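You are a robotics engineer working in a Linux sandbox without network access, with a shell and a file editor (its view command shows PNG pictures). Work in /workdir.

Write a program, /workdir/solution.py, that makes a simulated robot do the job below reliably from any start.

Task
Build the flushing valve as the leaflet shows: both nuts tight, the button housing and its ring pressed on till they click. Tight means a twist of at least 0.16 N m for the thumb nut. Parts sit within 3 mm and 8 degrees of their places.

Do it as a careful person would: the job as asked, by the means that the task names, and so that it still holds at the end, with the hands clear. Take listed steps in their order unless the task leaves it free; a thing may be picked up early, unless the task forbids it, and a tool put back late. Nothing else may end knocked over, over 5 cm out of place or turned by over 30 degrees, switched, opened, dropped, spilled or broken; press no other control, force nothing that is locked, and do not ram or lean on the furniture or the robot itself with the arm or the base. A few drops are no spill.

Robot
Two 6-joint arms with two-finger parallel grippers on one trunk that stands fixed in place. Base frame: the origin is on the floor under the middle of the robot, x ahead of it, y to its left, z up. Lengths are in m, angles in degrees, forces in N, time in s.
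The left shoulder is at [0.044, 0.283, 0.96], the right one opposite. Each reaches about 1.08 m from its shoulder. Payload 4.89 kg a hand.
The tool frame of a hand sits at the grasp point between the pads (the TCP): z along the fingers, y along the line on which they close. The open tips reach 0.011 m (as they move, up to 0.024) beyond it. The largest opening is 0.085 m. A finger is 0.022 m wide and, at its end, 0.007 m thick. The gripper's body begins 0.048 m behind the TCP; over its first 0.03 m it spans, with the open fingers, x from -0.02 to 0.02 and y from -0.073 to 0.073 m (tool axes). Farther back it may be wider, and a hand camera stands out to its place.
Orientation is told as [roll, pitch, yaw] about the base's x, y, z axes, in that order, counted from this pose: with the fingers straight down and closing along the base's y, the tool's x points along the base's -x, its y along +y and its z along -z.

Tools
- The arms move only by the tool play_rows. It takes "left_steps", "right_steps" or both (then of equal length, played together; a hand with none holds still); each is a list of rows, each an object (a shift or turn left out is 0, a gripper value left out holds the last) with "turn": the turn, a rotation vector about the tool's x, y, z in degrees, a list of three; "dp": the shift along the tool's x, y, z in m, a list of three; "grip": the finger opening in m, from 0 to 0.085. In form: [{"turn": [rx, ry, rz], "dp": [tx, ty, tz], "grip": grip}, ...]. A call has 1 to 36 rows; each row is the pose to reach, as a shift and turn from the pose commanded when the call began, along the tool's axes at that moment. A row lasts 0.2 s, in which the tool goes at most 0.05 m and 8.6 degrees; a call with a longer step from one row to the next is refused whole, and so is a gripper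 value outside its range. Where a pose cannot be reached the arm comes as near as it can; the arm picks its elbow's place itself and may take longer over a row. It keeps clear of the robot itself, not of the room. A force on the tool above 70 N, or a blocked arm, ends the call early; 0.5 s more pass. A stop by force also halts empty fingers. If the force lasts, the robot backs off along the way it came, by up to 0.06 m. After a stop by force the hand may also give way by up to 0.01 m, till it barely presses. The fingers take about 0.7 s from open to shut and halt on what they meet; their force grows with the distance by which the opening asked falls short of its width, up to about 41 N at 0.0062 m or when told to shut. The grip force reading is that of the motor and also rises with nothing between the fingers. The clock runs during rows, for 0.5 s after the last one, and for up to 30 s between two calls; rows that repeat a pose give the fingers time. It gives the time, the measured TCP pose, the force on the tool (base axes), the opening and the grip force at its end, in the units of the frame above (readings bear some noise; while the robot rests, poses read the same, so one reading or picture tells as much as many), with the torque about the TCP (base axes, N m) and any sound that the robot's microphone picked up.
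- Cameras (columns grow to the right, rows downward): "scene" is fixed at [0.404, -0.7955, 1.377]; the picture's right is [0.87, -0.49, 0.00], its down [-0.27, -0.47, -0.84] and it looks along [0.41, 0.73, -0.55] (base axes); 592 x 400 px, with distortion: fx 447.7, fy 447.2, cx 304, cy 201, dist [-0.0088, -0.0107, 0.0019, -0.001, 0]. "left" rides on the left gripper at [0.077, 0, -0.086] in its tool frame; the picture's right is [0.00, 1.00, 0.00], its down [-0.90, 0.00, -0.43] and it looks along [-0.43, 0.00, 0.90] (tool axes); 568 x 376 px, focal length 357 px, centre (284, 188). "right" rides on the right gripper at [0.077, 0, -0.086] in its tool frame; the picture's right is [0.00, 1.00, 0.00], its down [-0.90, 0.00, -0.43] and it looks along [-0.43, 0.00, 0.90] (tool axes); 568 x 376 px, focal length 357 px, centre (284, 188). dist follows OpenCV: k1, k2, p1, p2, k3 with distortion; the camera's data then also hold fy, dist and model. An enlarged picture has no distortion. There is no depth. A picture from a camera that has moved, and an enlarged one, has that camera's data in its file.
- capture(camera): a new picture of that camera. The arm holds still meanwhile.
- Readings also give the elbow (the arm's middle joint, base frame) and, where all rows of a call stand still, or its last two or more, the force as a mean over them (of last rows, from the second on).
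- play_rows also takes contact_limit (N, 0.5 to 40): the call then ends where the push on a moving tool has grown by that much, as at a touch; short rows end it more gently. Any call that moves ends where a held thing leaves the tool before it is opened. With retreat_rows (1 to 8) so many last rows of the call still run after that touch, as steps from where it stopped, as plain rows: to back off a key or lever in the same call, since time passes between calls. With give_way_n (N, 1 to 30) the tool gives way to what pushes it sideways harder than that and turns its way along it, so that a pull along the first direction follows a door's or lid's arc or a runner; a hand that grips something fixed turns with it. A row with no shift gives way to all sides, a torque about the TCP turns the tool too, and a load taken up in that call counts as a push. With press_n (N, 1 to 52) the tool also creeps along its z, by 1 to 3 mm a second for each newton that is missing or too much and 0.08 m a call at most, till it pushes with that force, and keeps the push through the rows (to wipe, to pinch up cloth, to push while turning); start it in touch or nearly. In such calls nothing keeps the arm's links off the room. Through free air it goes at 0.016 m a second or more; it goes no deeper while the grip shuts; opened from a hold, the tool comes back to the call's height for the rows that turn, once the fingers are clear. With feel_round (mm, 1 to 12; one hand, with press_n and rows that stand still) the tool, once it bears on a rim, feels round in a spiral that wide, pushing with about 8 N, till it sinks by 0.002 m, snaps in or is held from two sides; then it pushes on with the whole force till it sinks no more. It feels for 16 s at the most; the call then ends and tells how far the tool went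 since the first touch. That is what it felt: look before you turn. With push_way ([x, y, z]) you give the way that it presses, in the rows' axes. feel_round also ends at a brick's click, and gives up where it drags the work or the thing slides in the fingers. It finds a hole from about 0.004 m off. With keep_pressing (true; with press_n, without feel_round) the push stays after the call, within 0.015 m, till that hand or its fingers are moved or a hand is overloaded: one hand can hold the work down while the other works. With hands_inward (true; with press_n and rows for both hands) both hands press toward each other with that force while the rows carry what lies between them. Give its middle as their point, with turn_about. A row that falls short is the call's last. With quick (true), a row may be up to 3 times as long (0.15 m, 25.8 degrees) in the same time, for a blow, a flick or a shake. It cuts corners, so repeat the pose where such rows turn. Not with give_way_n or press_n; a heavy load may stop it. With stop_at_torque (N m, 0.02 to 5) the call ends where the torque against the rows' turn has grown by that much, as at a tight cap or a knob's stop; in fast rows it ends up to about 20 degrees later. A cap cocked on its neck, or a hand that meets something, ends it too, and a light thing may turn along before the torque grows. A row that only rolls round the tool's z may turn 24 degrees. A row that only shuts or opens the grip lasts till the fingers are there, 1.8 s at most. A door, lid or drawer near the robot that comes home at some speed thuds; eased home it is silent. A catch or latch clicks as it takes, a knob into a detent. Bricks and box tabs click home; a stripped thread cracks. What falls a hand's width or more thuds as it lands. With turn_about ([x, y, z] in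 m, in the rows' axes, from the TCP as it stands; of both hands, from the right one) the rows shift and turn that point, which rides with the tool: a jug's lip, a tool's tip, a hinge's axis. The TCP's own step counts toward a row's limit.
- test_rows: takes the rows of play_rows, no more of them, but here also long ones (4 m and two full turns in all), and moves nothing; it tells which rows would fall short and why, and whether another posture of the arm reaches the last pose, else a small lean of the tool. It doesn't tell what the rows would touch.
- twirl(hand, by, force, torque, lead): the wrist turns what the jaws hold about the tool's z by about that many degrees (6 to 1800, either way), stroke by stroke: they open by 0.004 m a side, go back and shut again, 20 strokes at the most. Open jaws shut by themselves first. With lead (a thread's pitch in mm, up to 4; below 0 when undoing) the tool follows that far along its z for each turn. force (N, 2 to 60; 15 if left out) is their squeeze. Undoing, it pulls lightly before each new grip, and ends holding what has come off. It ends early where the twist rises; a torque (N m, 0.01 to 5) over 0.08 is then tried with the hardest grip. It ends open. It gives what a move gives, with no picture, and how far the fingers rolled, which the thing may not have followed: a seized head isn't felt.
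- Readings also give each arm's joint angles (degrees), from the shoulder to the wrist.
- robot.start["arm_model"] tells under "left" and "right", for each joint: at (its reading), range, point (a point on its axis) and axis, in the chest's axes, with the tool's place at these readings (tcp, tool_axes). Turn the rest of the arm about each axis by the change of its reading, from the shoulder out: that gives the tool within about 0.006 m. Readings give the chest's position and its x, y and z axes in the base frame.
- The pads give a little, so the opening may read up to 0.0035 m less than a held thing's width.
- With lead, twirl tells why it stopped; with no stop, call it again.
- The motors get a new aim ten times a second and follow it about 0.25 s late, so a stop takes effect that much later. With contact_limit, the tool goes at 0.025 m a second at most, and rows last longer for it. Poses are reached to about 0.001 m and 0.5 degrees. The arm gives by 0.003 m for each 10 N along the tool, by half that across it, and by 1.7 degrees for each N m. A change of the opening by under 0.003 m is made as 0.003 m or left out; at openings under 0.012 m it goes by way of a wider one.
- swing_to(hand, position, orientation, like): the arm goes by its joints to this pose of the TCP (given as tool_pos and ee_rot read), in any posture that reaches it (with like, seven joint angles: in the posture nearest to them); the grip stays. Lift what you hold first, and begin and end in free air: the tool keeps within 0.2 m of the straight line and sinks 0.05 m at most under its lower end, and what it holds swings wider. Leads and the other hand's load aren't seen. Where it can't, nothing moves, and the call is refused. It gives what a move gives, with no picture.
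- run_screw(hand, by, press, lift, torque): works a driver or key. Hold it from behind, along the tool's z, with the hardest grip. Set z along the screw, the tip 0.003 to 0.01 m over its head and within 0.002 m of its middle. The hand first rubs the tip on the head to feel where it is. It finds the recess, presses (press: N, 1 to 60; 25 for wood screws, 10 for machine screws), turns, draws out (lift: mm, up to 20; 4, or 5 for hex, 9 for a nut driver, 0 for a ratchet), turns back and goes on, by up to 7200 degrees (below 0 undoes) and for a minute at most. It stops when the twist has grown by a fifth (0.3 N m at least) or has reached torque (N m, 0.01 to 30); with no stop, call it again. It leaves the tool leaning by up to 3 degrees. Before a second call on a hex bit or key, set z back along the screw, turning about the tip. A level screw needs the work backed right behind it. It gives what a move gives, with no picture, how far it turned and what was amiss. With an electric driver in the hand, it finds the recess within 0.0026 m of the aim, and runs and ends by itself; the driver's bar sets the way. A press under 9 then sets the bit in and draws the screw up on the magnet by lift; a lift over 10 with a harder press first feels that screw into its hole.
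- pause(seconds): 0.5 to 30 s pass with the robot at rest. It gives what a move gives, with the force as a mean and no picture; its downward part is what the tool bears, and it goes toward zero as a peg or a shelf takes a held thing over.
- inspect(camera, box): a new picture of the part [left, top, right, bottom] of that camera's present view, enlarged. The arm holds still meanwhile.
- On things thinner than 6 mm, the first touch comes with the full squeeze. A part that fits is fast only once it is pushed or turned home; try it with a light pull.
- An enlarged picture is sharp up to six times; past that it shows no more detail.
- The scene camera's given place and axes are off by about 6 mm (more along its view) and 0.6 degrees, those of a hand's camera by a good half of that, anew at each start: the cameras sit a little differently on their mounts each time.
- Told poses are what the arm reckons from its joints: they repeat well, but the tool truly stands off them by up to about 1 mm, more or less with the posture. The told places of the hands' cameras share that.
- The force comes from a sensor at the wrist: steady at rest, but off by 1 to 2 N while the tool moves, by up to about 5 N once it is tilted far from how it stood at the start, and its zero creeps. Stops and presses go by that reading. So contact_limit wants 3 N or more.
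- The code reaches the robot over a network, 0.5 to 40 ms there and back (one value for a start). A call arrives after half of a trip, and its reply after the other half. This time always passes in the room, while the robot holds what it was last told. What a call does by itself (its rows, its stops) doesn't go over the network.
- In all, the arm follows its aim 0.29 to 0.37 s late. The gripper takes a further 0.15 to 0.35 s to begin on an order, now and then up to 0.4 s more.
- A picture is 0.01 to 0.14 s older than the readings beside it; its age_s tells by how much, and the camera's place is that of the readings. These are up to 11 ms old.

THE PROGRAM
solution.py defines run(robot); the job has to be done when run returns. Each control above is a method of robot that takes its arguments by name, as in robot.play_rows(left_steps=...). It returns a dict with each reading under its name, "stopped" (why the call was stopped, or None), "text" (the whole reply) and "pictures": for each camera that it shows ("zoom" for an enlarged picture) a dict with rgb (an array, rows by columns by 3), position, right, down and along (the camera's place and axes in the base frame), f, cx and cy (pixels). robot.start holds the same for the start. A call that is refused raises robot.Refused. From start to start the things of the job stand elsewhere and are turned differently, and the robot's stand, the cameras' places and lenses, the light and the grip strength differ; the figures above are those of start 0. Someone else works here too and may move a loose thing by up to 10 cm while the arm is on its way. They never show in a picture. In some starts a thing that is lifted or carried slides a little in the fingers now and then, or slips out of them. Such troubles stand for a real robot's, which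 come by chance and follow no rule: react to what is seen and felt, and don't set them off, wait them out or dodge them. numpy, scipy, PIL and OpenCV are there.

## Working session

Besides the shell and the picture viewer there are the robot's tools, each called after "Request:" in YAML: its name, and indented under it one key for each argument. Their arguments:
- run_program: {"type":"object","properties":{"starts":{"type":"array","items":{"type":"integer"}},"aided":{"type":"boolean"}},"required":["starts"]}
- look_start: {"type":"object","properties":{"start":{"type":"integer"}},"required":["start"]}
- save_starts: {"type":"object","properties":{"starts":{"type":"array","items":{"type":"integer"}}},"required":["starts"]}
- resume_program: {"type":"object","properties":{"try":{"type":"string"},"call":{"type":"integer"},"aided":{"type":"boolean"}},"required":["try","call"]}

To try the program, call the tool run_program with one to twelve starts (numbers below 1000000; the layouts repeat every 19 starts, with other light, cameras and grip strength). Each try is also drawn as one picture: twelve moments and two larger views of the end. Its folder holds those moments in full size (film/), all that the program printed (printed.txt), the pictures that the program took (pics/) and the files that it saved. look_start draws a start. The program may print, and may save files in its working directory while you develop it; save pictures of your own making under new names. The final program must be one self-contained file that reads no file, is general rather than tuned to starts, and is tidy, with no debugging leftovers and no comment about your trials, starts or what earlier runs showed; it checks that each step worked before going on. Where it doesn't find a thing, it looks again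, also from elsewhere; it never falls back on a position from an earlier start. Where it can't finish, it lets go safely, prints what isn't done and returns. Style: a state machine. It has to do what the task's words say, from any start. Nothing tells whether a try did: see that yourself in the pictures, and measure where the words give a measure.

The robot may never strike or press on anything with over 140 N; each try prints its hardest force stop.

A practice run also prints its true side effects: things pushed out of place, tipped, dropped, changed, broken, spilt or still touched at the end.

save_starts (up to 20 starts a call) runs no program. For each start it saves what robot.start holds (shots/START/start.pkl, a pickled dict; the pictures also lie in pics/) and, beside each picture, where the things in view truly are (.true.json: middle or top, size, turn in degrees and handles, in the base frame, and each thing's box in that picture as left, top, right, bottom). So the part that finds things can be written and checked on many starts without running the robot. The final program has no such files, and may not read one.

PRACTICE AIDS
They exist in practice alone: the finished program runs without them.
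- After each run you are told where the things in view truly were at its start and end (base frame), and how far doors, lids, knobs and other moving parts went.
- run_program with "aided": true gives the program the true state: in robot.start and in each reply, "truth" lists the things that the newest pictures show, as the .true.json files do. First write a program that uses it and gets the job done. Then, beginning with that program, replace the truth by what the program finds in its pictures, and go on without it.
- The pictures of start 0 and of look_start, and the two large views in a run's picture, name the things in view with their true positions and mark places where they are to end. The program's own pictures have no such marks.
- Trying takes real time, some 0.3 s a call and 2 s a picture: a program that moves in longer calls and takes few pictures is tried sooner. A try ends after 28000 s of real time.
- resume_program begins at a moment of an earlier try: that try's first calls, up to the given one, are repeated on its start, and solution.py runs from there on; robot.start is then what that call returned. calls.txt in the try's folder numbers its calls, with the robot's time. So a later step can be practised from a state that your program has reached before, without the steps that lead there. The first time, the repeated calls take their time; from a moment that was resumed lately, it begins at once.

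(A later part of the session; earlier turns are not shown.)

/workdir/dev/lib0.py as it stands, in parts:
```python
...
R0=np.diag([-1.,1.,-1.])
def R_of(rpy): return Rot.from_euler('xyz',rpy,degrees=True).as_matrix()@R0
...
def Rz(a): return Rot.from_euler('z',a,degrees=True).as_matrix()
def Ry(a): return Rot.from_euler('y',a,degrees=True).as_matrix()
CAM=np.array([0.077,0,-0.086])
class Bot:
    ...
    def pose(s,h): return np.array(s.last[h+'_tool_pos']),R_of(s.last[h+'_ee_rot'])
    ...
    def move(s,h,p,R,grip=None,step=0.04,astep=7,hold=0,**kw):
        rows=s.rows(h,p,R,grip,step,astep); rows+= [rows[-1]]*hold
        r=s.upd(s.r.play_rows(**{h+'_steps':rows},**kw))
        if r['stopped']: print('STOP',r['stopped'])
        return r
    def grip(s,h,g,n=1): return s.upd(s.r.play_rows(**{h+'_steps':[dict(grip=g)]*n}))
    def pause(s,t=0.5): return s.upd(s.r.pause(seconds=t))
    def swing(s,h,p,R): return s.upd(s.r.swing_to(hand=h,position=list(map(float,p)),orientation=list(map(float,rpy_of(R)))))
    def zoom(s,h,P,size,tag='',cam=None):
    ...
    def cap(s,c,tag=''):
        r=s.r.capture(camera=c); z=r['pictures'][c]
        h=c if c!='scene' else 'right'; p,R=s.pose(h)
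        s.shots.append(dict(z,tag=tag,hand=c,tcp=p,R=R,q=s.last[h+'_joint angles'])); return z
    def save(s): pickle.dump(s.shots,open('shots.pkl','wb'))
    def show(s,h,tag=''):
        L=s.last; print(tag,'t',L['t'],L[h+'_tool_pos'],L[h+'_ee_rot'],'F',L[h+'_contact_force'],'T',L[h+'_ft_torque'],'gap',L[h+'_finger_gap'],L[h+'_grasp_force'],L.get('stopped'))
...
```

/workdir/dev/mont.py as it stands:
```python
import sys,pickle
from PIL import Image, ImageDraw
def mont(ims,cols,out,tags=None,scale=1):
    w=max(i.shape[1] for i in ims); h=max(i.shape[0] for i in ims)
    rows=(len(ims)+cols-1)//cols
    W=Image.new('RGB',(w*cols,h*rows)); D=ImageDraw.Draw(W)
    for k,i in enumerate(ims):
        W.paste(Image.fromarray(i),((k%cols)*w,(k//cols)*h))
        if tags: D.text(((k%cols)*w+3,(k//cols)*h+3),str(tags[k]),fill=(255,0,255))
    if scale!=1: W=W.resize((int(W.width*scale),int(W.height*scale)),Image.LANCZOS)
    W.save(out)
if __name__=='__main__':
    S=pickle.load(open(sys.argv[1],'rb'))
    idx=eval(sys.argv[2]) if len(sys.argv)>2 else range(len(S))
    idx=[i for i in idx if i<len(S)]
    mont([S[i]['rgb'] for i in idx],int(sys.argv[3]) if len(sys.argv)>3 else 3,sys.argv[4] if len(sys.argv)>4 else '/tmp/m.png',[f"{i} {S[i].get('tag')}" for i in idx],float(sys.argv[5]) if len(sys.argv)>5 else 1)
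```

View /tmp/a.png

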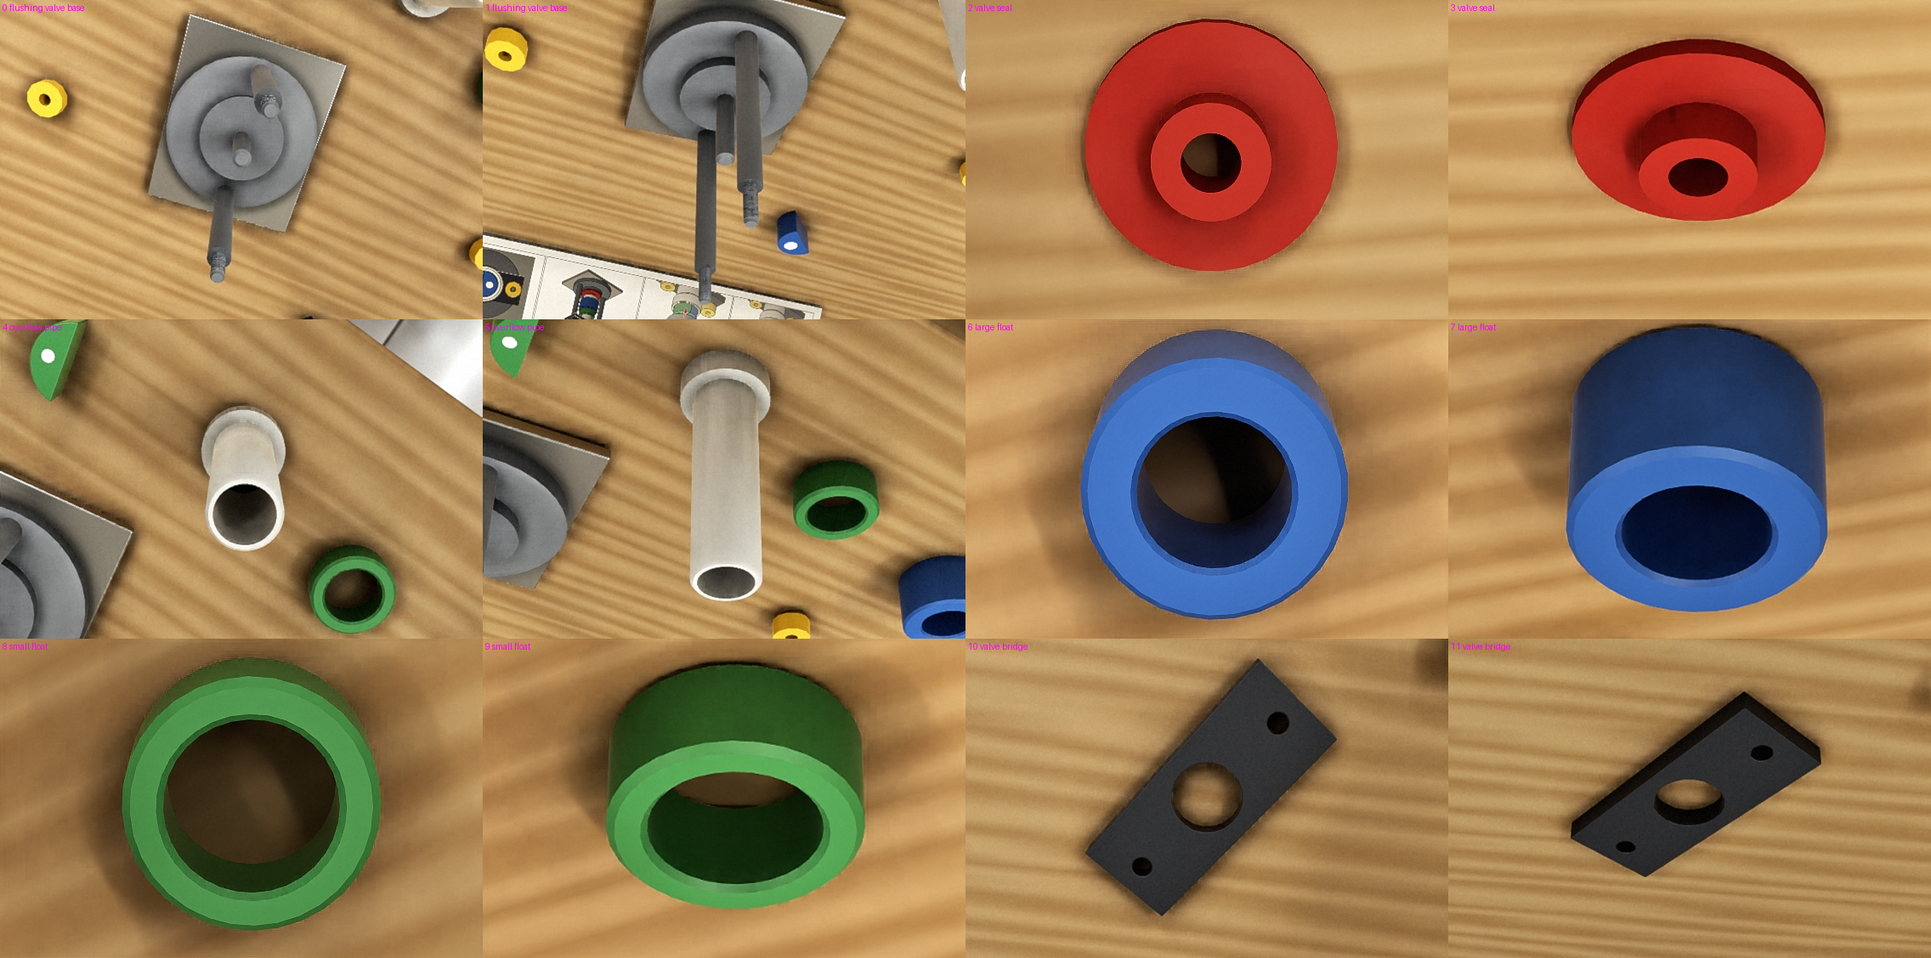

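View /tmp/b.png

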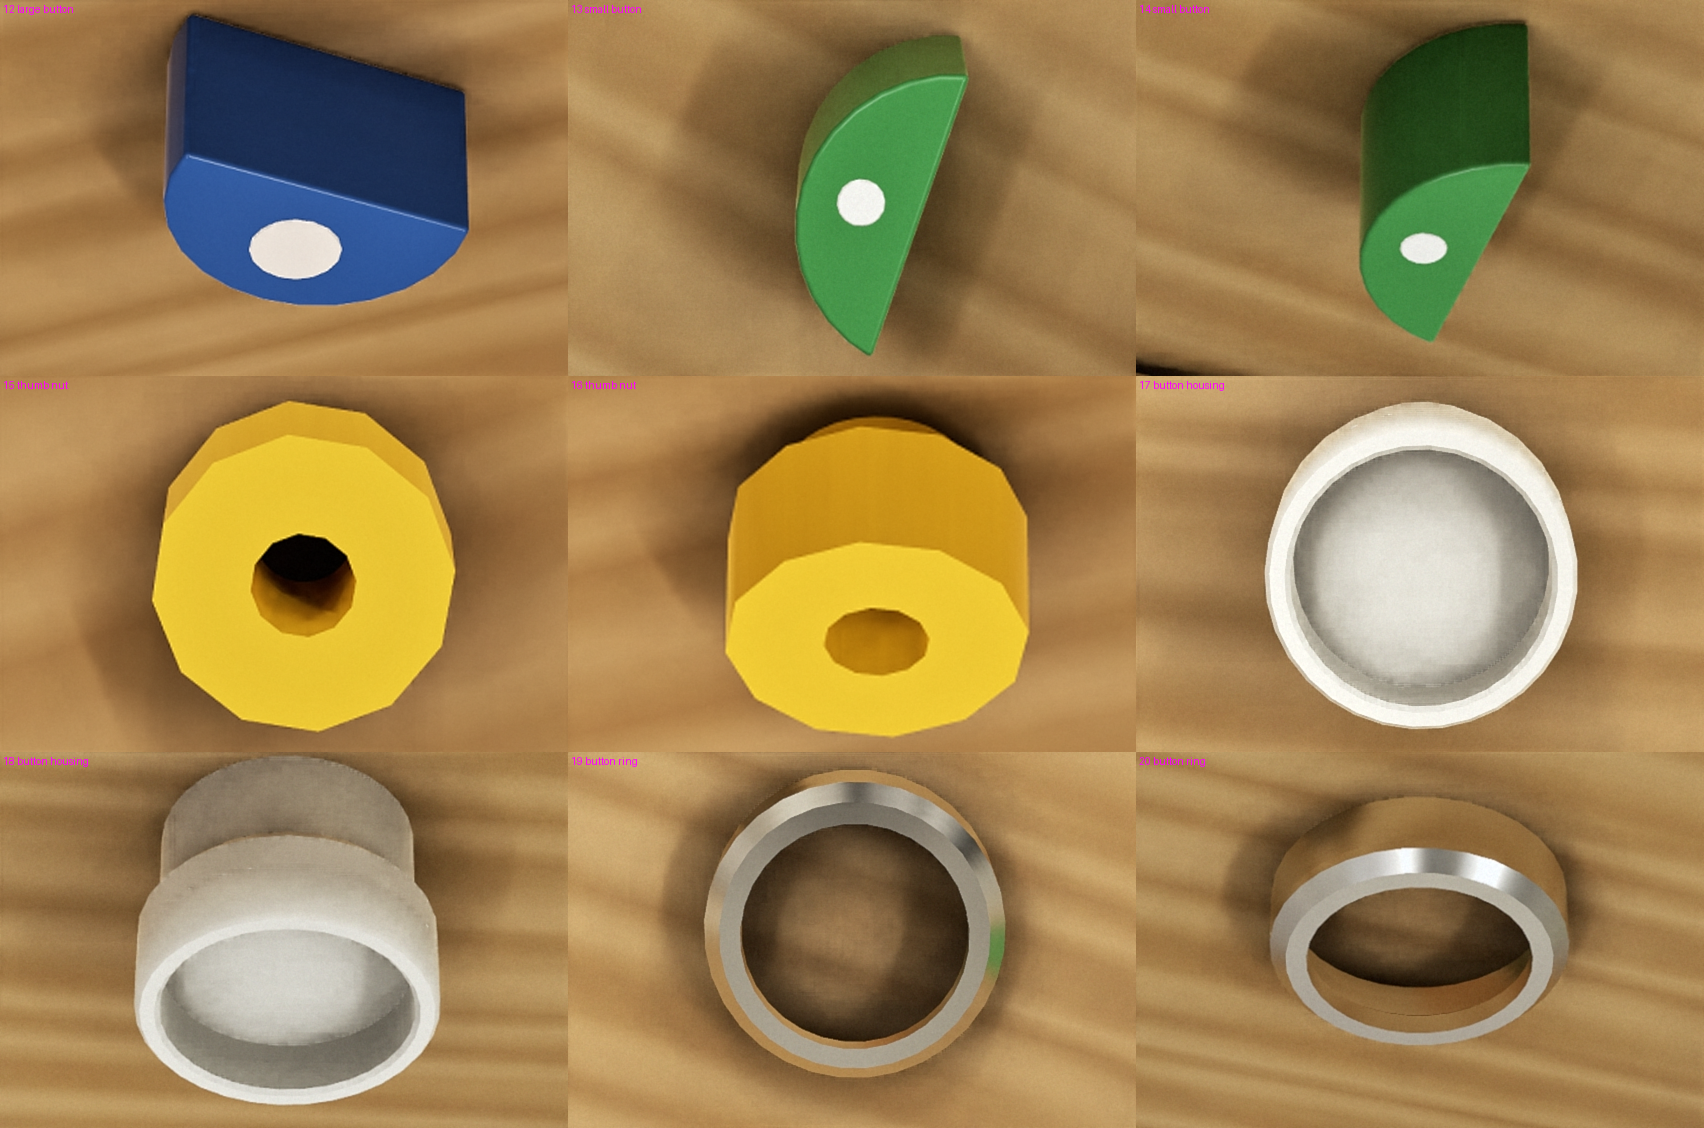

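```bash
cd /workdir; cat > dev/e2.py <<'E'
def run(robot):
    b=Bot(robot)
    T={t['name']:t for t in robot.start['truth']}
    B=T['flushing valve base']; c=np.array(B['centre']); yaw=B['yaw']
    # look at the right gripper with the left camera
    b.swing('right',[0.55,-0.08,1.05],R0)
    Rl=Rot.from_euler('x',-65,degrees=True).as_matrix()@Rz(-90)@R0
    b.swing('left',[0.55,0.28,1.2],Rl)
    b.pause(1); b.cap('left')
    b.zoom('left',[0.55,-0.08,1.14],0.3,'side')
    b.move('right',[0.55,-0.08,1.05],Rz(90)@R0); b.pause(1)
    b.zoom('left',[0.55,-0.08,1.14],0.3,'front')
    b.grip('right',0.03); b.zoom('left',[0.55,-0.08,1.14],0.3,'front30'); b.cap('right','30')
    b.grip('right',0.0); b.zoom('left',[0.55,-0.08,1.14],0.3,'front0'); b.cap('right','0')
    b.grip('right',0.05)
    b.swing('left',[0.45,0.4,1.1],R0)
    h='right'
    u=np.array([np.cos(np.radians(yaw)),np.sin(np.radians(yaw)),0])
    post=c-u*0.044
    R=Rz(yaw)@R0
    b.move(h,[post[0],post[1],0.95],R); b.pause(0.5); b.show(h,'above'); b.cap(h,'above')
    b.move(h,[post[0],post[1],0.865],R,contact_limit=10); b.show(h,'down'); b.cap(h,'down')
    b.grip(h,0.0); b.show(h,'grip'); b.pause(0.5); b.show(h,'grip')
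    p,R=b.pose(h)
    b.move(h,p+[0,0,0.01],R,contact_limit=25); b.show(h,'lift'); b.pause(0.5); b.show(h,'lift'); b.cap('scene')
    print([t for t in b.last['truth'] if 'base' in t['name']])
    b.move(h,p,R,contact_limit=25); b.show(h,'down');b.pause(0.5); b.show(h,'down')
    b.grip(h,0.05)
    b.move(h,[post[0],post[1],0.95],R)
    b.save()
E
cat dev/lib0.py dev/e2.py > solution.py
```

```text
(no output)
```

Request:
run_program:
  starts: [6]
  aided: true

```text
start 6: the program ran to its end; ended at 39 s after 30 calls; force stops 0; side effects: none; picture: runs/005_start6/film.png
truly, at the start (base frame, m): flushing valve base middle [0.83, -0.088, 0.819], turned 6.0 degrees; valve seal middle [0.697, 0.353, 0.747], turned -159.0 degrees; overflow pipe middle [0.689, -0.013, 0.796], turned -118.0 degrees; large float middle [0.754, 0.191, 0.757], turned -133.0 degrees; small float middle [0.72, 0.078, 0.75], turned -116.0 degrees; valve bridge middle [0.937, -0.335, 0.745], turned -38.0 degrees; large button middle [0.98, 0.041, 0.752], turned 136.0 degrees; small button middle [0.698, -0.114, 0.752], turned -83.0 degrees; thumb nut middle [0.841, 0.138, 0.748], turned -74.0 degrees; thumb nut middle [0.862, -0.228, 0.748], turned 119.0 degrees; button housing middle [0.766, -0.38, 0.758], turned -113.0 degrees; button ring middle [0.699, -0.217, 0.747], turned 90.0 degrees
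truly, at the end (base frame, m): flushing valve base middle [0.826, -0.088, 0.819], turned 6.0 degrees; valve seal middle [0.697, 0.353, 0.747], turned -159.0 degrees; overflow pipe middle [0.689, -0.013, 0.796], turned -118.0 degrees; large float middle [0.754, 0.191, 0.757], turned -133.0 degrees; small float middle [0.72, 0.078, 0.75], turned -116.0 degrees; valve bridge middle [0.937, -0.335, 0.745], turned -38.0 degrees; large button middle [0.98, 0.041, 0.752], turned 136.0 degrees; small button middle [0.698, -0.114, 0.752], turned -83.0 degrees; thumb nut middle [0.841, 0.138, 0.748], turned -74.0 degrees; thumb nut middle [0.862, -0.228, 0.748], turned 119.0 degrees; button housing middle [0.766, -0.38, 0.758], turned -113.0 degrees; button ring middle [0.699, -0.217, 0.747], turned 90.0 degrees; flushing valve leaflet middle [1.201, -0.059, 0.873], turned -91.0 degrees
above t 25.0 [0.7859, -0.0927, 0.9496] [0.3, 0.1, 6.0] F [-0.4, -0.2, 0.4] T [0.04, -0.05, 0.0] gap 0.0499 0.0 None
down t 29.1 [0.7868, -0.0925, 0.865] [-0.2, -0.1, 6.0] F [-0.2, -0.5, 0.3] T [0.07, -0.02, 0.0] gap 0.0499 0.0 None
grip t 30.7 [0.7867, -0.0931, 0.8648] [-0.3, -0.1, 6.0] F [-0.1, -2.4, 0.4] T [-0.12, 0.03, 0.01] gap 0.0141 59.9 None
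grip t 31.7 [0.7867, -0.0931, 0.8648] [-0.2, -0.1, 6.0] F [-0.4, -3.0, 0.3] T [0.21, 0.06, -0.04] gap 0.0141 59.7 None
lift t 32.7 [0.7867, -0.0928, 0.8739] [-0.1, 0.1, 6.0] F [1.0, 0.4, -9.6] T [0.02, 0.05, -0.02] gap 0.0141 59.8 None
lift t 33.8 [0.7867, -0.0929, 0.8761] [-0.1, 0.1, 6.0] F [0.2, -0.4, -7.7] T [0.07, 0.09, -0.05] gap 0.0141 59.4 None
[{'name': 'flushing valve base', 'centre': [0.827, -0.088, 0.826], 'size': [0.136, 0.116, 0.159], 'yaw': 6.0, 'tilt': 6, 'foot_top_z': [0.739, 0.912]}]
down t 34.9 [0.7856, -0.093, 0.8677] [-0.1, 0.0, 6.1] F [-6.5, -1.5, 2.0] T [0.05, 0.01, -0.01] gap 0.0141 59.6 None
down t 35.9 [0.7859, -0.0931, 0.8673] [-0.1, 0.0, 6.1] F [-5.3, -1.3, 0.4] T [-0.14, 0.0, -0.06] gap 0.0141 59.8 None
```

```bash
cd /workdir; python3 dev/mont.py runs/005_start6/shots.pkl 'range(12)' 3 /tmp/a.png 0.9
```

```text
(no output)
```

View /tmp/a.png

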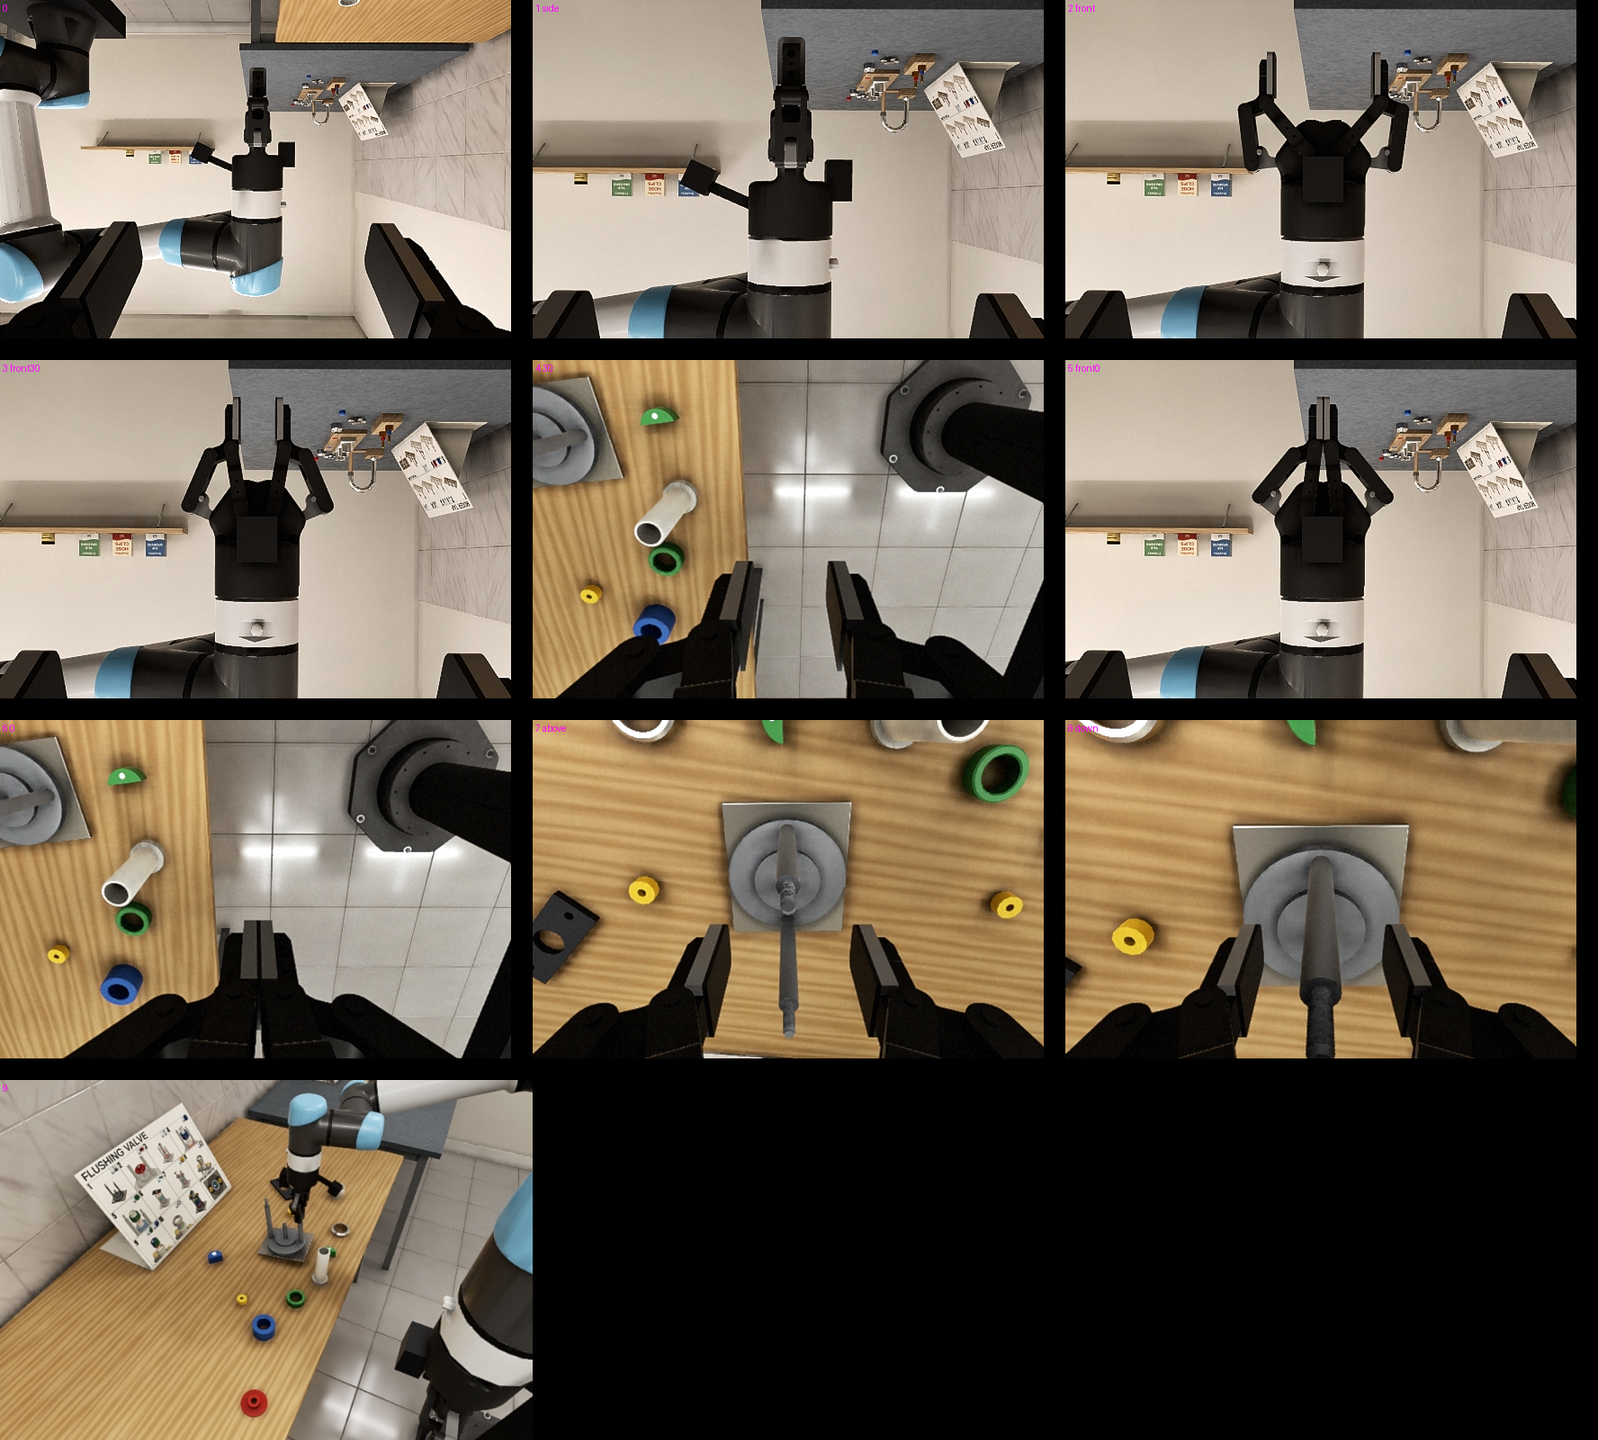

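```bash
cd /workdir
python3 - <<'E'
import pickle,numpy as np
exec(open('dev/lib0.py').read())
np.set_printoptions(precision=4,suppress=True,linewidth=150)
for s in range(10):
    d=pickle.load(open(f'shots/{s}/start.pkl','rb'))
    for h in ('left','right'):
        p=d['pictures'][h]; R=R_of(d[h+'_ee_rot']); t=np.array(d[h+'_tool_pos'])
        C=R.T@np.stack([p['right'],p['down'],p['along']],1)
        a=np.radians(25.5); N=np.stack([[0,1,0],[-np.cos(a),0,-np.sin(a)],[-np.sin(a),0,np.cos(a)]],1)
        print(s,h,R.T@(p['position']-t),Rot.from_matrix(N.T@C).as_rotvec(degrees=True),p['f'],p['cx'],p['cy'])
S=pickle.load(open('runs/004_start6/shots.pkl','rb'))
for p in S[:8]:
    R=p['R'];t=p['tcp'];C=R.T@np.stack([p['right'],p['down'],p['along']],1)
    print(p['hand'],R.T@(p['position']-t),Rot.from_matrix(N.T@C).as_rotvec(degrees=True),p['f'],p['cx'],p['cy'],p['box'],p['rgb'].shape)
E
```

```text
0 left [ 0.0765 -0.0007 -0.0866] [ 0.0523 -0.0351 -0.1498] 357.4 284.0 188.0
0 right [ 0.0773  0.0014 -0.0853] [ 0.0266 -0.0637 -0.1591] 357.4 284.0 188.0
1 left [ 0.0777  0.     -0.0867] [ 0.0753  0.0451 -0.0924] 357.4 284.0 188.0
1 right [ 0.0756  0.0001 -0.0856] [ 0.0137  0.0464 -0.0376] 357.4 284.0 188.0
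2 left [ 0.0764 -0.0004 -0.0865] [ 0.0906 -0.0494 -0.    ] 357.4 284.0 188.0
2 right [ 0.0776  0.0006 -0.0855] [ 0.0625 -0.0117  0.0515] 357.4 284.0 188.0
3 left [ 0.0774 -0.0002 -0.0865] [0.0061 0.0313 0.0093] 357.4 284.0 188.0
3 right [ 0.0756  0.0007 -0.0856] [0.0445 0.042  0.0159] 357.4 284.0 188.0
4 left [ 0.0776  0.0001 -0.0867] [-0.0068  0.0854 -0.03  ] 357.4 284.0 188.0
4 right [ 0.0756 -0.0005 -0.0853] [ 0.0573  0.0502 -0.0444] 357.4 284.0 188.0
5 left [ 0.0768 -0.0006 -0.0864] [-0.035  -0.0012  0.0055] 357.4 284.0 188.0
5 right [ 0.0781  0.0007 -0.0858] [-0.0299 -0.0553  0.0302] 357.4 284.0 188.0
6 left [ 0.0773  0.0004 -0.0867] [ 0.1214 -0.0123  0.1234] 357.4 284.0 188.0
6 right [ 0.0758  0.0001 -0.0859] [ 0.147  -0.0668  0.0684] 357.4 284.0 188.0
7 left [ 0.0774  0.0001 -0.0867] [ 0.0625 -0.0654 -0.0263] 357.4 284.0 188.0
7 right [ 0.0758  0.0001 -0.0855] [ 0.0137 -0.0535  0.0026] 357.4 284.0 188.0
8 left [ 0.0769  0.0008 -0.0867] [ 0.0445 -0.1146  0.0403] 357.4 284.0 188.0
8 right [ 0.0761 -0.0007 -0.0857] [ 0.0062 -0.1345  0.0072] 357.4 284.0 188.0
9 left [ 0.0771 -0.0005 -0.0866] [ 0.0317  0.0333 -0.053 ] 357.4 284.0 188.0
9 right [ 0.0768  0.0011 -0.0858] [ 0.0317 -0.0101 -0.0622] 357.4 284.0 188.0
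right [ 0.0759 -0.0004 -0.0858] [ 0.062  -0.0053  0.0938] 613.3 283.1 302.1 [119, 12, 450, 231] (376, 568, 3)
right [ 0.0765 -0.0006 -0.0851] [ 0.0711 -0.0677  0.1064] 780.8 284.0 332.2 [154, 36, 414, 208] (376, 568, 3)
left [ 0.0776  0.0006 -0.0864] [ 0.1035 -0.0654  0.0983] 1735.0 286.4 515.7 [225, 82, 342, 159] (376, 568, 3)
left [ 0.0772  0.0001 -0.0866] [ 0.1107 -0.1258  0.0522] 2202.9 293.2 597.9 [237, 91, 328, 152] (376, 568, 3)
right [ 0.0759 -0.0008 -0.0855] [0.0792 0.0282 0.0826] 861.4 280.4 347.1 [168, 44, 403, 200] (376, 568, 3)
right [ 0.0763 -0.0006 -0.0854] [ 0.1121 -0.0264  0.1169] 1101.5 284.0 394.5 [192, 60, 376, 182] (376, 568, 3)
left [ 0.0774  0.0001 -0.0871] [ 0.1479 -0.0363  0.1307] 1812.5 284.0 522.7 [228, 85, 340, 159] (376, 568, 3)
left [ 0.0772 -0.     -0.0865] [ 0.157  -0.0724  0.0039] 2306.8 284.0 620.5 [240, 92, 328, 150] (376, 568, 3)
```

```bash
cd /workdir; cat > dev/meas.py <<'E'
"""offline: fit radii/heights of circles on a body of revolution in several views"""
import numpy as np, cv2, pickle
from scipy.optimize import least_squares
from scipy.ndimage import map_coordinates
def cam(s): return np.array(s['position']),np.stack([s['right'],s['down'],s['along']])
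def proj(s,P):
    p,A=cam(s); q=(P-p)@A.T
    return np.stack([s['f']*q[...,0]/q[...,2]+s['cx']-.5,s['f']*q[...,1]/q[...,2]+s['cy']-.5],-1)
def unproj(s,u,v,z):
    p,A=cam(s); d=np.array([(u+.5-s['cx'])/s['f'],(v+.5-s['cy'])/s['f'],1])@A
    return p+d*(z-p[2])/d[2]
def grad(s):
    if 'g' not in s:
        im=cv2.GaussianBlur(np.sqrt(s['rgb'].astype(np.float32)*255),(0,0),1.0)
        s['g']=(cv2.Sobel(im,cv2.CV_32F,1,0)/8,cv2.Sobel(im,cv2.CV_32F,0,1)/8)
    return s['g']
def circ(c,r,z,a): return np.stack([c[0]+r*np.cos(a),c[1]+r*np.sin(a),c[2]+z+0*a],-1)
def score(s,c,r,z,a):
    U=proj(s,circ(c,r,z,a)); T=proj(s,circ(c,r,z,a+1e-3))-U; T/=np.linalg.norm(T,axis=1)[:,None]
    gx,gy=grad(s); m=U.astype(np.float32)
    X=cv2.remap(gx,m[None,:,0],m[None,:,1],cv2.INTER_LINEAR)[0]; Y=cv2.remap(gy,m[None,:,0],m[None,:,1],cv2.INTER_LINEAR)[0]
    g=np.linalg.norm(X*T[:,1:2]-Y*T[:,0:1],axis=1)
    return np.sqrt(g).mean()
def rzmap(s,c,rs,zs,side):
    p,_=cam(s); a0=np.arctan2(p[1]-c[1],p[0]-c[0])
    a=a0+(np.linspace(-1.3,1.3,80) if side=='near' else np.pi+np.linspace(-1.3,1.3,80) if side=='far' else np.linspace(0,2*np.pi,160))
    return np.array([[score(s,c,r,z,a) for r in rs] for z in zs])
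def peaks(M,rs,zs,n=8):
    from scipy.ndimage import maximum_filter
    k=np.argwhere((M==maximum_filter(M,5)))
    k=sorted(k,key=lambda i:-M[tuple(i)])[:n]
    return [(round(rs[j]*1e3,2),round(zs[i]*1e3,2),round(float(M[i,j]),2)) for i,j in k]
def center(s,c,r,z,span=0.006):
    from scipy.optimize import minimize
    a=np.linspace(0,2*np.pi,160); best=(-1,None)
    for dx in np.arange(-span,span,0.0003):
        for dy in np.arange(-span,span,0.0003):
            v=sum(score(s,c+[dx,dy,0],ri,zi,a) for ri,zi in zip(r,z))
            if v>best[0]: best=(v,c+[dx,dy,0])
    res=minimize(lambda x:-sum(score(s,best[1]+[x[0]/1e3,x[1]/1e3,0],ri,zi,a) for ri,zi in zip(r,z)),[0,0],method='Nelder-Mead',options=dict(initial_simplex=[[0,0],[.2,0],[0,.2]]))
    return best[1]+[res.x[0]/1e3,res.x[1]/1e3,0]
E
cat > dev/m1.py <<'E'
exec(open('dev/meas.py').read())
S=pickle.load(open('runs/004_start6/shots.pkl','rb'))
P={'seal':((2,3),[0.697,0.353],14,[13,6.5]),'pipe':((4,5),[0.689,-0.013],113,[12.5]),'lf':((6,7),[0.754,0.191],34,[17,25.5]),'sf':((8,9),[0.72,0.078],20,[17,21.5]),
 'bridge':((10,11),[0.937,-0.335],10,[16]),'nut':((15,16),[0.841,0.138],17,[12.3,4.2]),'hous':((17,18),[0.766,-0.38],36,[21.5,23.5]),'ring':((19,20),[0.699,-0.217],15,[21,25])}
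for n,(idx,xy,H,r0) in P.items():
    for i in idx:
        s=S[i]; c=np.array(xy+[0.74])
        c=center(s,c,np.array(r0)/1e3,[H/1e3]*len(r0))
        rs=np.arange(3,30,0.1)/1e3
        M=rzmap(s,c,rs,[H/1e3],'all')
        print(n,i,np.round((c[:2]-xy)*1e3,2),'top',[(float(a),c_) for a,b,c_ in peaks(M,rs,[H/1e3],5)])
        if i==idx[1]:
            rs=np.arange(3,30,0.2)/1e3; zs=np.arange(-2,H+2,0.25)/1e3
            for side in('near','far'):
                print('   ',side,[(float(a),float(b),c_) for a,b,c_ in peaks(rzmap(s,c,rs,zs,side),rs,zs,9)])
E
python3 dev/m1.py
```

```text
seal 2 [-2.73  1.09] top [(6.5, 7.43), (13.0, 5.27), (29.6, 2.4), (3.0, 2.1), (15.1, 1.94)]
seal 3 [-4.06  1.16] top [(6.5, 7.49), (12.9, 3.79), (15.2, 1.7), (4.6, 1.53), (23.8, 1.48)]
    near [(6.4, 14.0, 7.68), (27.8, 0.25, 7.11), (27.8, 4.0, 6.34), (13.0, 14.0, 6.01), (3.2, 11.0, 5.92), (3.8, 11.5, 5.84), (13.0, 4.0, 4.7), (3.0, 5.25, 3.68), (8.0, 9.5, 3.28)]
    far [(6.4, 14.0, 7.29), (27.8, 3.75, 5.68), (3.0, 6.25, 3.72), (3.0, 0.5, 3.39), (17.2, 12.5, 2.66), (13.0, 15.75, 2.55), (14.0, 15.0, 2.55), (6.4, 3.5, 2.55), (14.6, 14.5, 2.54)]
pipe 4 [-0.12 -0.35] top [(12.6, 5.67), (11.1, 4.2), (8.0, 1.87), (3.7, 1.5), (4.7, 1.5)]
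pipe 5 [-2.14 -2.34] top [(12.5, 6.01), (14.6, 2.42), (3.4, 1.6), (28.8, 1.54), (29.9, 1.49)]
    near [(11.8, 112.25, 8.29), (3.0, 105.75, 7.53), (21.0, 12.5, 5.36), (14.4, 11.75, 4.33), (3.4, -0.5, 3.84), (13.0, 3.5, 3.64), (8.4, 5.0, 3.63), (12.4, 3.0, 3.63), (7.6, -2.0, 3.6)]
    far [(11.8, 112.0, 7.07), (3.0, 102.5, 6.43), (15.6, 109.25, 5.72), (13.8, 112.0, 5.64), (16.0, 93.5, 3.26), (21.6, 10.75, 2.67), (28.4, 102.5, 2.31), (29.6, 101.75, 2.31), (12.2, 106.75, 2.27)]
lf 6 [-1.99  1.59] top [(15.5, 4.58), (16.8, 4.06), (26.7, 3.41), (25.4, 3.14), (5.9, 1.51)]
lf 7 [-3.36  1.93] top [(16.7, 4.11), (25.2, 2.98), (13.8, 2.82), (28.5, 2.07), (10.8, 1.13)]
    near [(15.6, 32.75, 7.82), (3.0, 22.0, 5.39), (27.0, 32.5, 5.04), (26.0, -0.5, 4.6), (11.0, 28.75, 4.32), (26.8, 1.25, 4.27), (7.4, 25.75, 4.25), (8.4, 26.5, 4.2), (9.2, 27.25, 4.18)]
    far [(15.4, 32.5, 6.88), (26.2, 32.75, 5.38), (3.0, 17.5, 4.35), (3.0, 6.5, 3.13), (16.8, 33.5, 2.41), (29.0, 21.75, 2.33), (12.2, 9.75, 2.24), (14.2, 8.0, 2.11), (16.4, 6.25, 2.01)]
sf 8 [-1.76  1.58] top [(16.8, 4.18), (15.4, 3.69), (21.4, 3.55), (23.1, 2.5), (22.7, 2.45)]
sf 9 [-2.55  1.88] top [(16.7, 3.66), (13.8, 2.61), (21.3, 2.6), (24.5, 2.11), (8.6, 1.46)]
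    near [(15.6, 18.75, 6.6), (22.8, 18.25, 5.54), (22.6, 0.0, 4.51), (3.0, 0.5, 3.48), (3.0, 7.75, 3.46), (3.0, 15.25, 3.37), (3.6, 8.25, 3.36), (3.6, 1.0, 3.3), (11.4, 15.0, 3.11)]
    far [(15.8, 18.25, 6.51), (22.4, 18.75, 4.13), (3.2, 11.25, 3.39), (3.0, 3.0, 2.93), (6.4, 8.5, 2.82), (8.6, 6.0, 2.71), (9.8, 5.0, 2.71), (13.0, 2.25, 2.7), (12.4, 2.75, 2.68)]
bridge 10 [-1.74 -0.59] top [(15.8, 4.17), (13.3, 3.3), (11.5, 2.81), (27.9, 1.52), (28.5, 1.51)]
bridge 11 [-4.43 -1.45] top [(15.5, 5.06), (5.3, 2.92), (4.8, 2.87), (7.7, 2.26), (8.3, 2.24)]
    near [(15.8, 10.25, 4.49), (3.0, -1.5, 4.46), (11.6, 6.25, 4.01), (12.2, 6.75, 4.01), (8.4, 3.25, 4.0), (10.2, 5.0, 3.99), (7.6, 2.5, 3.98), (3.0, 11.75, 2.85), (21.8, -2.0, 2.61)]
    far [(15.0, 1.5, 6.28), (15.8, 9.75, 5.7), (3.0, 11.75, 5.43), (4.2, 10.75, 5.32), (22.4, 11.75, 2.32), (23.4, 10.5, 2.32), (24.0, 9.75, 2.32), (16.6, 3.75, 2.3), (17.0, 5.0, 2.26)]
nut 15 [-1.8   1.51] top [(4.2, 6.45), (12.2, 3.56), (3.2, 2.1), (14.8, 1.31), (14.1, 1.12)]
nut 16 [-3.22  2.31] top [(4.2, 5.37), (12.1, 3.4), (3.0, 1.09), (13.9, 0.8), (14.8, 0.67)]
    near [(4.2, 17.0, 6.0), (12.2, 5.0, 5.0), (8.0, 0.0, 4.87), (9.8, 1.75, 4.36), (12.2, 17.0, 3.45), (15.4, 8.0, 2.48), (14.8, 6.25, 2.18), (15.4, 6.75, 2.14), (11.8, 0.5, 2.01)]
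    far [(4.2, 17.0, 4.94), (12.4, 16.75, 3.36), (3.0, 11.25, 2.14), (4.6, 10.0, 1.87), (3.0, 4.25, 1.73), (3.0, 12.75, 1.65), (17.2, 12.75, 1.6), (13.2, 2.75, 1.51), (18.4, 11.75, 1.48)]
hous 17 [-5.18 -0.82] top [(23.4, 3.57), (17.6, 2.13), (17.1, 1.99), (19.7, 1.83), (26.7, 1.78)]
hous 18 [-5.05 -1.17] top [(23.6, 3.53), (19.9, 3.1), (8.2, 1.42), (6.9, 1.12), (17.7, 1.08)]
    near [(24.0, 20.75, 3.9), (20.6, 1.0, 3.82), (20.4, 36.0, 3.74), (3.0, 1.0, 2.89), (9.0, 6.75, 2.07), (9.8, 7.5, 2.01), (18.2, 15.25, 2.0), (18.8, 15.75, 2.0), (29.0, 25.5, 1.98)]
    far [(23.6, 36.0, 5.6), (20.0, 35.5, 4.86), (25.4, 31.25, 2.92), (20.6, 26.0, 2.79), (19.0, 27.5, 2.78), (19.8, 26.75, 2.77), (17.4, 28.75, 2.59), (5.8, 37.75, 2.56), (7.2, 36.75, 2.52)]
ring 19 [-1.25 -0.79] top [(20.8, 5.33), (24.6, 3.23), (19.3, 2.66), (28.1, 2.39), (26.5, 1.9)]
ring 20 [-3.29 -2.  ] top [(20.7, 5.46), (24.5, 3.51), (6.9, 2.22), (9.1, 1.72), (4.1, 1.57)]
    near [(20.8, 15.0, 6.77), (27.4, 11.75, 4.9), (3.0, -1.25, 3.49), (24.6, 15.0, 3.17), (27.6, 0.0, 3.16), (5.8, 1.25, 3.08), (14.8, 9.25, 3.06), (14.2, 8.75, 3.03), (9.4, 4.5, 2.96)]
    far [(20.8, 14.5, 5.15), (24.8, 0.25, 5.0), (24.2, 0.75, 4.99), (24.6, 14.5, 4.22), (4.6, 16.75, 4.05), (6.6, 15.25, 3.84), (8.2, 14.0, 3.75), (10.0, 12.5, 3.72), (19.2, 5.0, 3.69)]
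```

```bash
cd /workdir; cat >> dev/lib0.py <<'E'
class CBot(Bot):
    """tracks the commanded pose"""
    def __init__(s,robot):
        super().__init__(robot); s.cmd={h:Bot.pose(s,h) for h in('left','right')}
    def rows(s,h,p,R,grip=None,step=0.04,astep=7,n=None):
        p0,Ra=s.cmd[h]
        d=Ra.T@(np.array(p)-p0); w=Rot.from_matrix(Ra.T@R).as_rotvec(degrees=True)
        n=n or max(1,int(np.ceil(max(np.linalg.norm(d)/step,np.linalg.norm(w)/astep))))
        rows=[dict(dp=list(map(float,d*k/n)),turn=list(map(float,w*k/n))) for k in range(1,n+1)]
        if grip is not None:
            for r in rows: r['grip']=grip
        return rows
    def move(s,h,p,R,*a,**kw):
        r=super().move(h,p,R,*a,**kw)
        s.cmd[h]=s.pose(h) if r['stopped'] else (np.array(p,float),R)
        return r
    def swing(s,h,p,R):
        r=super().swing(h,p,R); s.cmd[h]=(np.array(p,float),R); return r
    def zoom(s,h,*a,**k):
        z=super().zoom(h,*a,**k); s.shots[-1]['cmd']=s.cmd[h]; return z
    def err(s,h):
        p,R=s.pose(h); pc,Rc=s.cmd[h]
        return np.round((p-pc)*1e3,1), np.round(Rot.from_matrix(R@Rc.T).as_rotvec(degrees=True),2)
E
cat > dev/e3.py <<'E'
def run(robot):
    b=CBot(robot)
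    T={t['name']:t for t in robot.start['truth']}
    c=np.array(T['valve seal']['centre']); h='left'
    b.swing('right',[0.45,-0.45,1.1],R0)
    b.swing(h,c+[0,0,0.15],R0)
    poses=[(0,0,0.15,0,0),(0,0,0.06,0,0),(0,0,0.15,0,0),(60,0,0.15,0,0),(120,0,0.15,0,0),(120,0,0.06,0,0),(60,0,0.06,0,0),(0,0,0.06,0,0),(-60,0,0.06,0,0),(-120,0,0.06,0,0),(-120,0,0.15,0,0),(-60,0,0.15,0,0),(0,0,0.15,0,0),
      (0,-20,0.12,0,0),(0,20,0.12,0,0),(90,20,0.12,0,0),(-90,20,0.12,0,0),(0,0,0.12,0,0.05),(0,0,0.12,0,-0.05),(0,0,0.12,0.04,0),(0,0,0.25,0,0),(0,0,0.06,0,0)]
    for yaw,tilt,d,dx,dy in poses:
        R=Rz(yaw)@Ry(tilt)@R0
        p=c-R[:,2]*d+[dx,dy,0]
        b.move(h,p,R); e0=b.err(h); b.pause(0.5); e1=b.err(h); b.pause(1.0); e2=b.err(h)
        z=b.zoom(h,c,0.075,(yaw,tilt,d,dx,dy))
        pc,Rc=b.cmd[h]
        print((yaw,tilt,d),*e0,'|',*e1,'|',*e2,'| cam',np.round(1e3*(Rc.T@(z['position']-pc)-CAM),1))
    b.save()
E
cat dev/lib0.py dev/e3.py > solution.py
```

```text
(no output)
```

Request:
run_program:
  starts: [6]
  aided: true

```text
start 6: the program ran to its end; ended at 109 s after 90 calls; force stops 0; side effects: none; picture: runs/006_start6/film.png
truly, at the start (base frame, m): flushing valve base middle [0.83, -0.088, 0.819], turned 6.0 degrees; valve seal middle [0.697, 0.353, 0.747], turned -159.0 degrees; overflow pipe middle [0.689, -0.013, 0.796], turned -118.0 degrees; large float middle [0.754, 0.191, 0.757], turned -133.0 degrees; small float middle [0.72, 0.078, 0.75], turned -116.0 degrees; valve bridge middle [0.937, -0.335, 0.745], turned -38.0 degrees; large button middle [0.98, 0.041, 0.752], turned 136.0 degrees; small button middle [0.698, -0.114, 0.752], turned -83.0 degrees; thumb nut middle [0.841, 0.138, 0.748], turned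 -74.0 degrees; thumb nut middle [0.862, -0.228, 0.748], turned 119.0 degrees; button housing middle [0.766, -0.38, 0.758], turned -113.0 degrees; button ring middle [0.699, -0.217, 0.747], turned 90.0 degrees
truly, at the end (base frame, m): flushing valve base middle [0.83, -0.088, 0.819], turned 6.0 degrees; valve seal middle [0.697, 0.353, 0.747], turned -159.0 degrees; overflow pipe middle [0.689, -0.013, 0.796], turned -118.0 degrees; large float middle [0.754, 0.191, 0.757], turned -133.0 degrees; small float middle [0.72, 0.078, 0.75], turned -116.0 degrees; valve bridge middle [0.937, -0.335, 0.745], turned -38.0 degrees; large button middle [0.98, 0.041, 0.752], turned 136.0 degrees; small button middle [0.698, -0.114, 0.752], turned -83.0 degrees; thumb nut middle [0.841, 0.138, 0.748], turned -74.0 degrees; thumb nut middle [0.862, -0.228, 0.748], turned 119.0 degrees; button housing middle [0.766, -0.38, 0.758], turned -113.0 degrees; button ring middle [0.699, -0.217, 0.747], turned 90.0 degrees
2 -0.2  0.5] [-0.05  0.09 -0.1 ] | [-0.2 -0.2  0.5] [-0.05  0.09 -0.1 ] | cam [-0.7  0.6 -1.1]
(120, 0, 0.06) [ 0.  -0.4 -0.2] [-0.1   0.17 -0.1 ] | [ 0.  -0.3  0.1] [-0.05  0.09 -0.1 ] | [ 0.  -0.3  0.1] [-0.05  0.09 -0.1 ] | cam [-0.5  0.4 -0.5]
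(60, 0, 0.06) [ 0.  -0.3  0.1] [0.05 0.09 0.1 ] | [ 0.  -0.3  0.1] [0.05 0.09 0.1 ] | [ 0.  -0.3  0.1] [0.05 0.09 0.1 ] | cam [-0.   0.1 -0.6]
(0, 0, 0.06) [ 0.  -0.3  0.1] [0. 0. 0.] | [ 0.  -0.3  0.1] [0.  0.  0.2] | [ 0.  -0.3  0.1] [0.  0.  0.2] | cam [ 0.3  0.  -0.5]
(-60, 0, 0.06) [ 0.  -0.3  0.1] [-0.05  0.09 -0.  ] | [ 0.  -0.3  0.1] [-0.05  0.09  0.1 ] | [ 0.  -0.3  0.1] [-0.05  0.09  0.1 ] | cam [ 0.1 -0.3 -0.8]
(-120, 0, 0.06) [ 0.  -0.3  0.2] [ 0.01  0.22 -0.  ] | [ 0.  -0.3  0.2] [0.01 0.22 0.1 ] | [ 0.  -0.3  0.2] [0.01 0.22 0.1 ] | cam [-0.2 -0.4 -0.7]
(-120, 0, 0.15) [ 0.2 -0.1 -0.1] [-0.04  0.14  0.2 ] | [ 0.2 -0.1 -0.1] [0.01 0.22 0.1 ] | [ 0.2 -0.1 -0.1] [0.01 0.22 0.1 ] | cam [-0.1 -0.5 -0.4]
(-60, 0, 0.15) [ 0.1 -0.1  0. ] [-0.14  0.04  0.3 ] | [ 0.1 -0.1 -0.1] [-0.14  0.04  0.1 ] | [ 0.1 -0.1  0. ] [-0.14  0.04  0.1 ] | cam [ 0.  -0.6 -0.6]
(0, 0, 0.15) [ 0.  -0.1  0. ] [-0.1 -0.1 -0.1] | [ 0.  -0.1  0. ] [-0.1 -0.1 -0.3] | [ 0.  -0.1  0. ] [-0.1 -0.1 -0.3] | cam [ 0.8  0.6 -0.5]
(0, -20, 0.12) [-0.5  0.4 -0.1] [ 0.19 -0.1   0.07] | [-0.3  0.3 -0.2] [ 0.19 -0.    0.07] | [-0.2  0.3 -0.2] [ 0.19 -0.    0.07] | cam [ 0.4  0.  -0.6]
(0, 20, 0.12) [ 0.3 -0.4  0. ] [0.  0.3 0. ] | [ 0.2 -0.3  0. ] [0.  0.2 0. ] | [ 0.2 -0.3  0. ] [-0.09  0.2   0.03] | cam [-0.1  0.2 -0.4]
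(90, 20, 0.12) [0.2 0.2 0.3] [ 0.    0.19 -0.17] | [0.3 0.2 0. ] [ 0.    0.19 -0.17] | [0.3 0.1 0. ] [ 0.    0.19 -0.17] | cam [-0.2 -0.1 -0.7]
(-90, 20, 0.12) [0.  0.1 0.5] [-0.1 -0.   0.2] | [ 0.   0.2 -0.4] [-0.1 -0.   0.2] | [ 0.   0.2 -0.3] [-0.1 -0.   0.2] | cam [ 0.4 -0.7 -0. ]
(0, 0, 0.12) [0.1 0.6 0. ] [0.  0.  0.3] | [ 0.1  0.5 -0.1] [0.  0.  0.1] | [ 0.1  0.5 -0.1] [0.  0.  0.1] | cam [ 0.3  0.3 -0.6]
(0, 0, 0.12) [-0.6  0.7 -0.2] [0.  0.  0.1] | [-0.6  0.6 -0.1] [0.  0.  0.1] | [-0.6  0.6 -0.1] [0.  0.  0.1] | cam [ 0.9  0.8 -0.4]
(0, 0, 0.12) [0.  0.5 0.2] [-0.1  0.1  0.1] | [0.  0.8 0. ] [0.  0.  0.1] | [0.  0.8 0. ] [0.  0.  0.1] | cam [ 0.5  0.9 -0.6]
(0, 0, 0.25) [ 0.4 -0.1 -0.1] [0.  0.  0.1] | [ 0.4 -0.1 -0.1] [0.  0.  0.1] | [ 0.4 -0.1 -0.1] [0.  0.  0.1] | cam [ 0.2 -0.1 -0.4]
(0, 0, 0.06) [-0.6 -0.4  0.9] [0.  0.  0.1] | [-0.5 -0.4  0.6] [0.  0.  0.1] | [-0.5 -0.4  0.6] [0.  0.  0.1] | cam [ 0.9 -0.3 -1.1]
```

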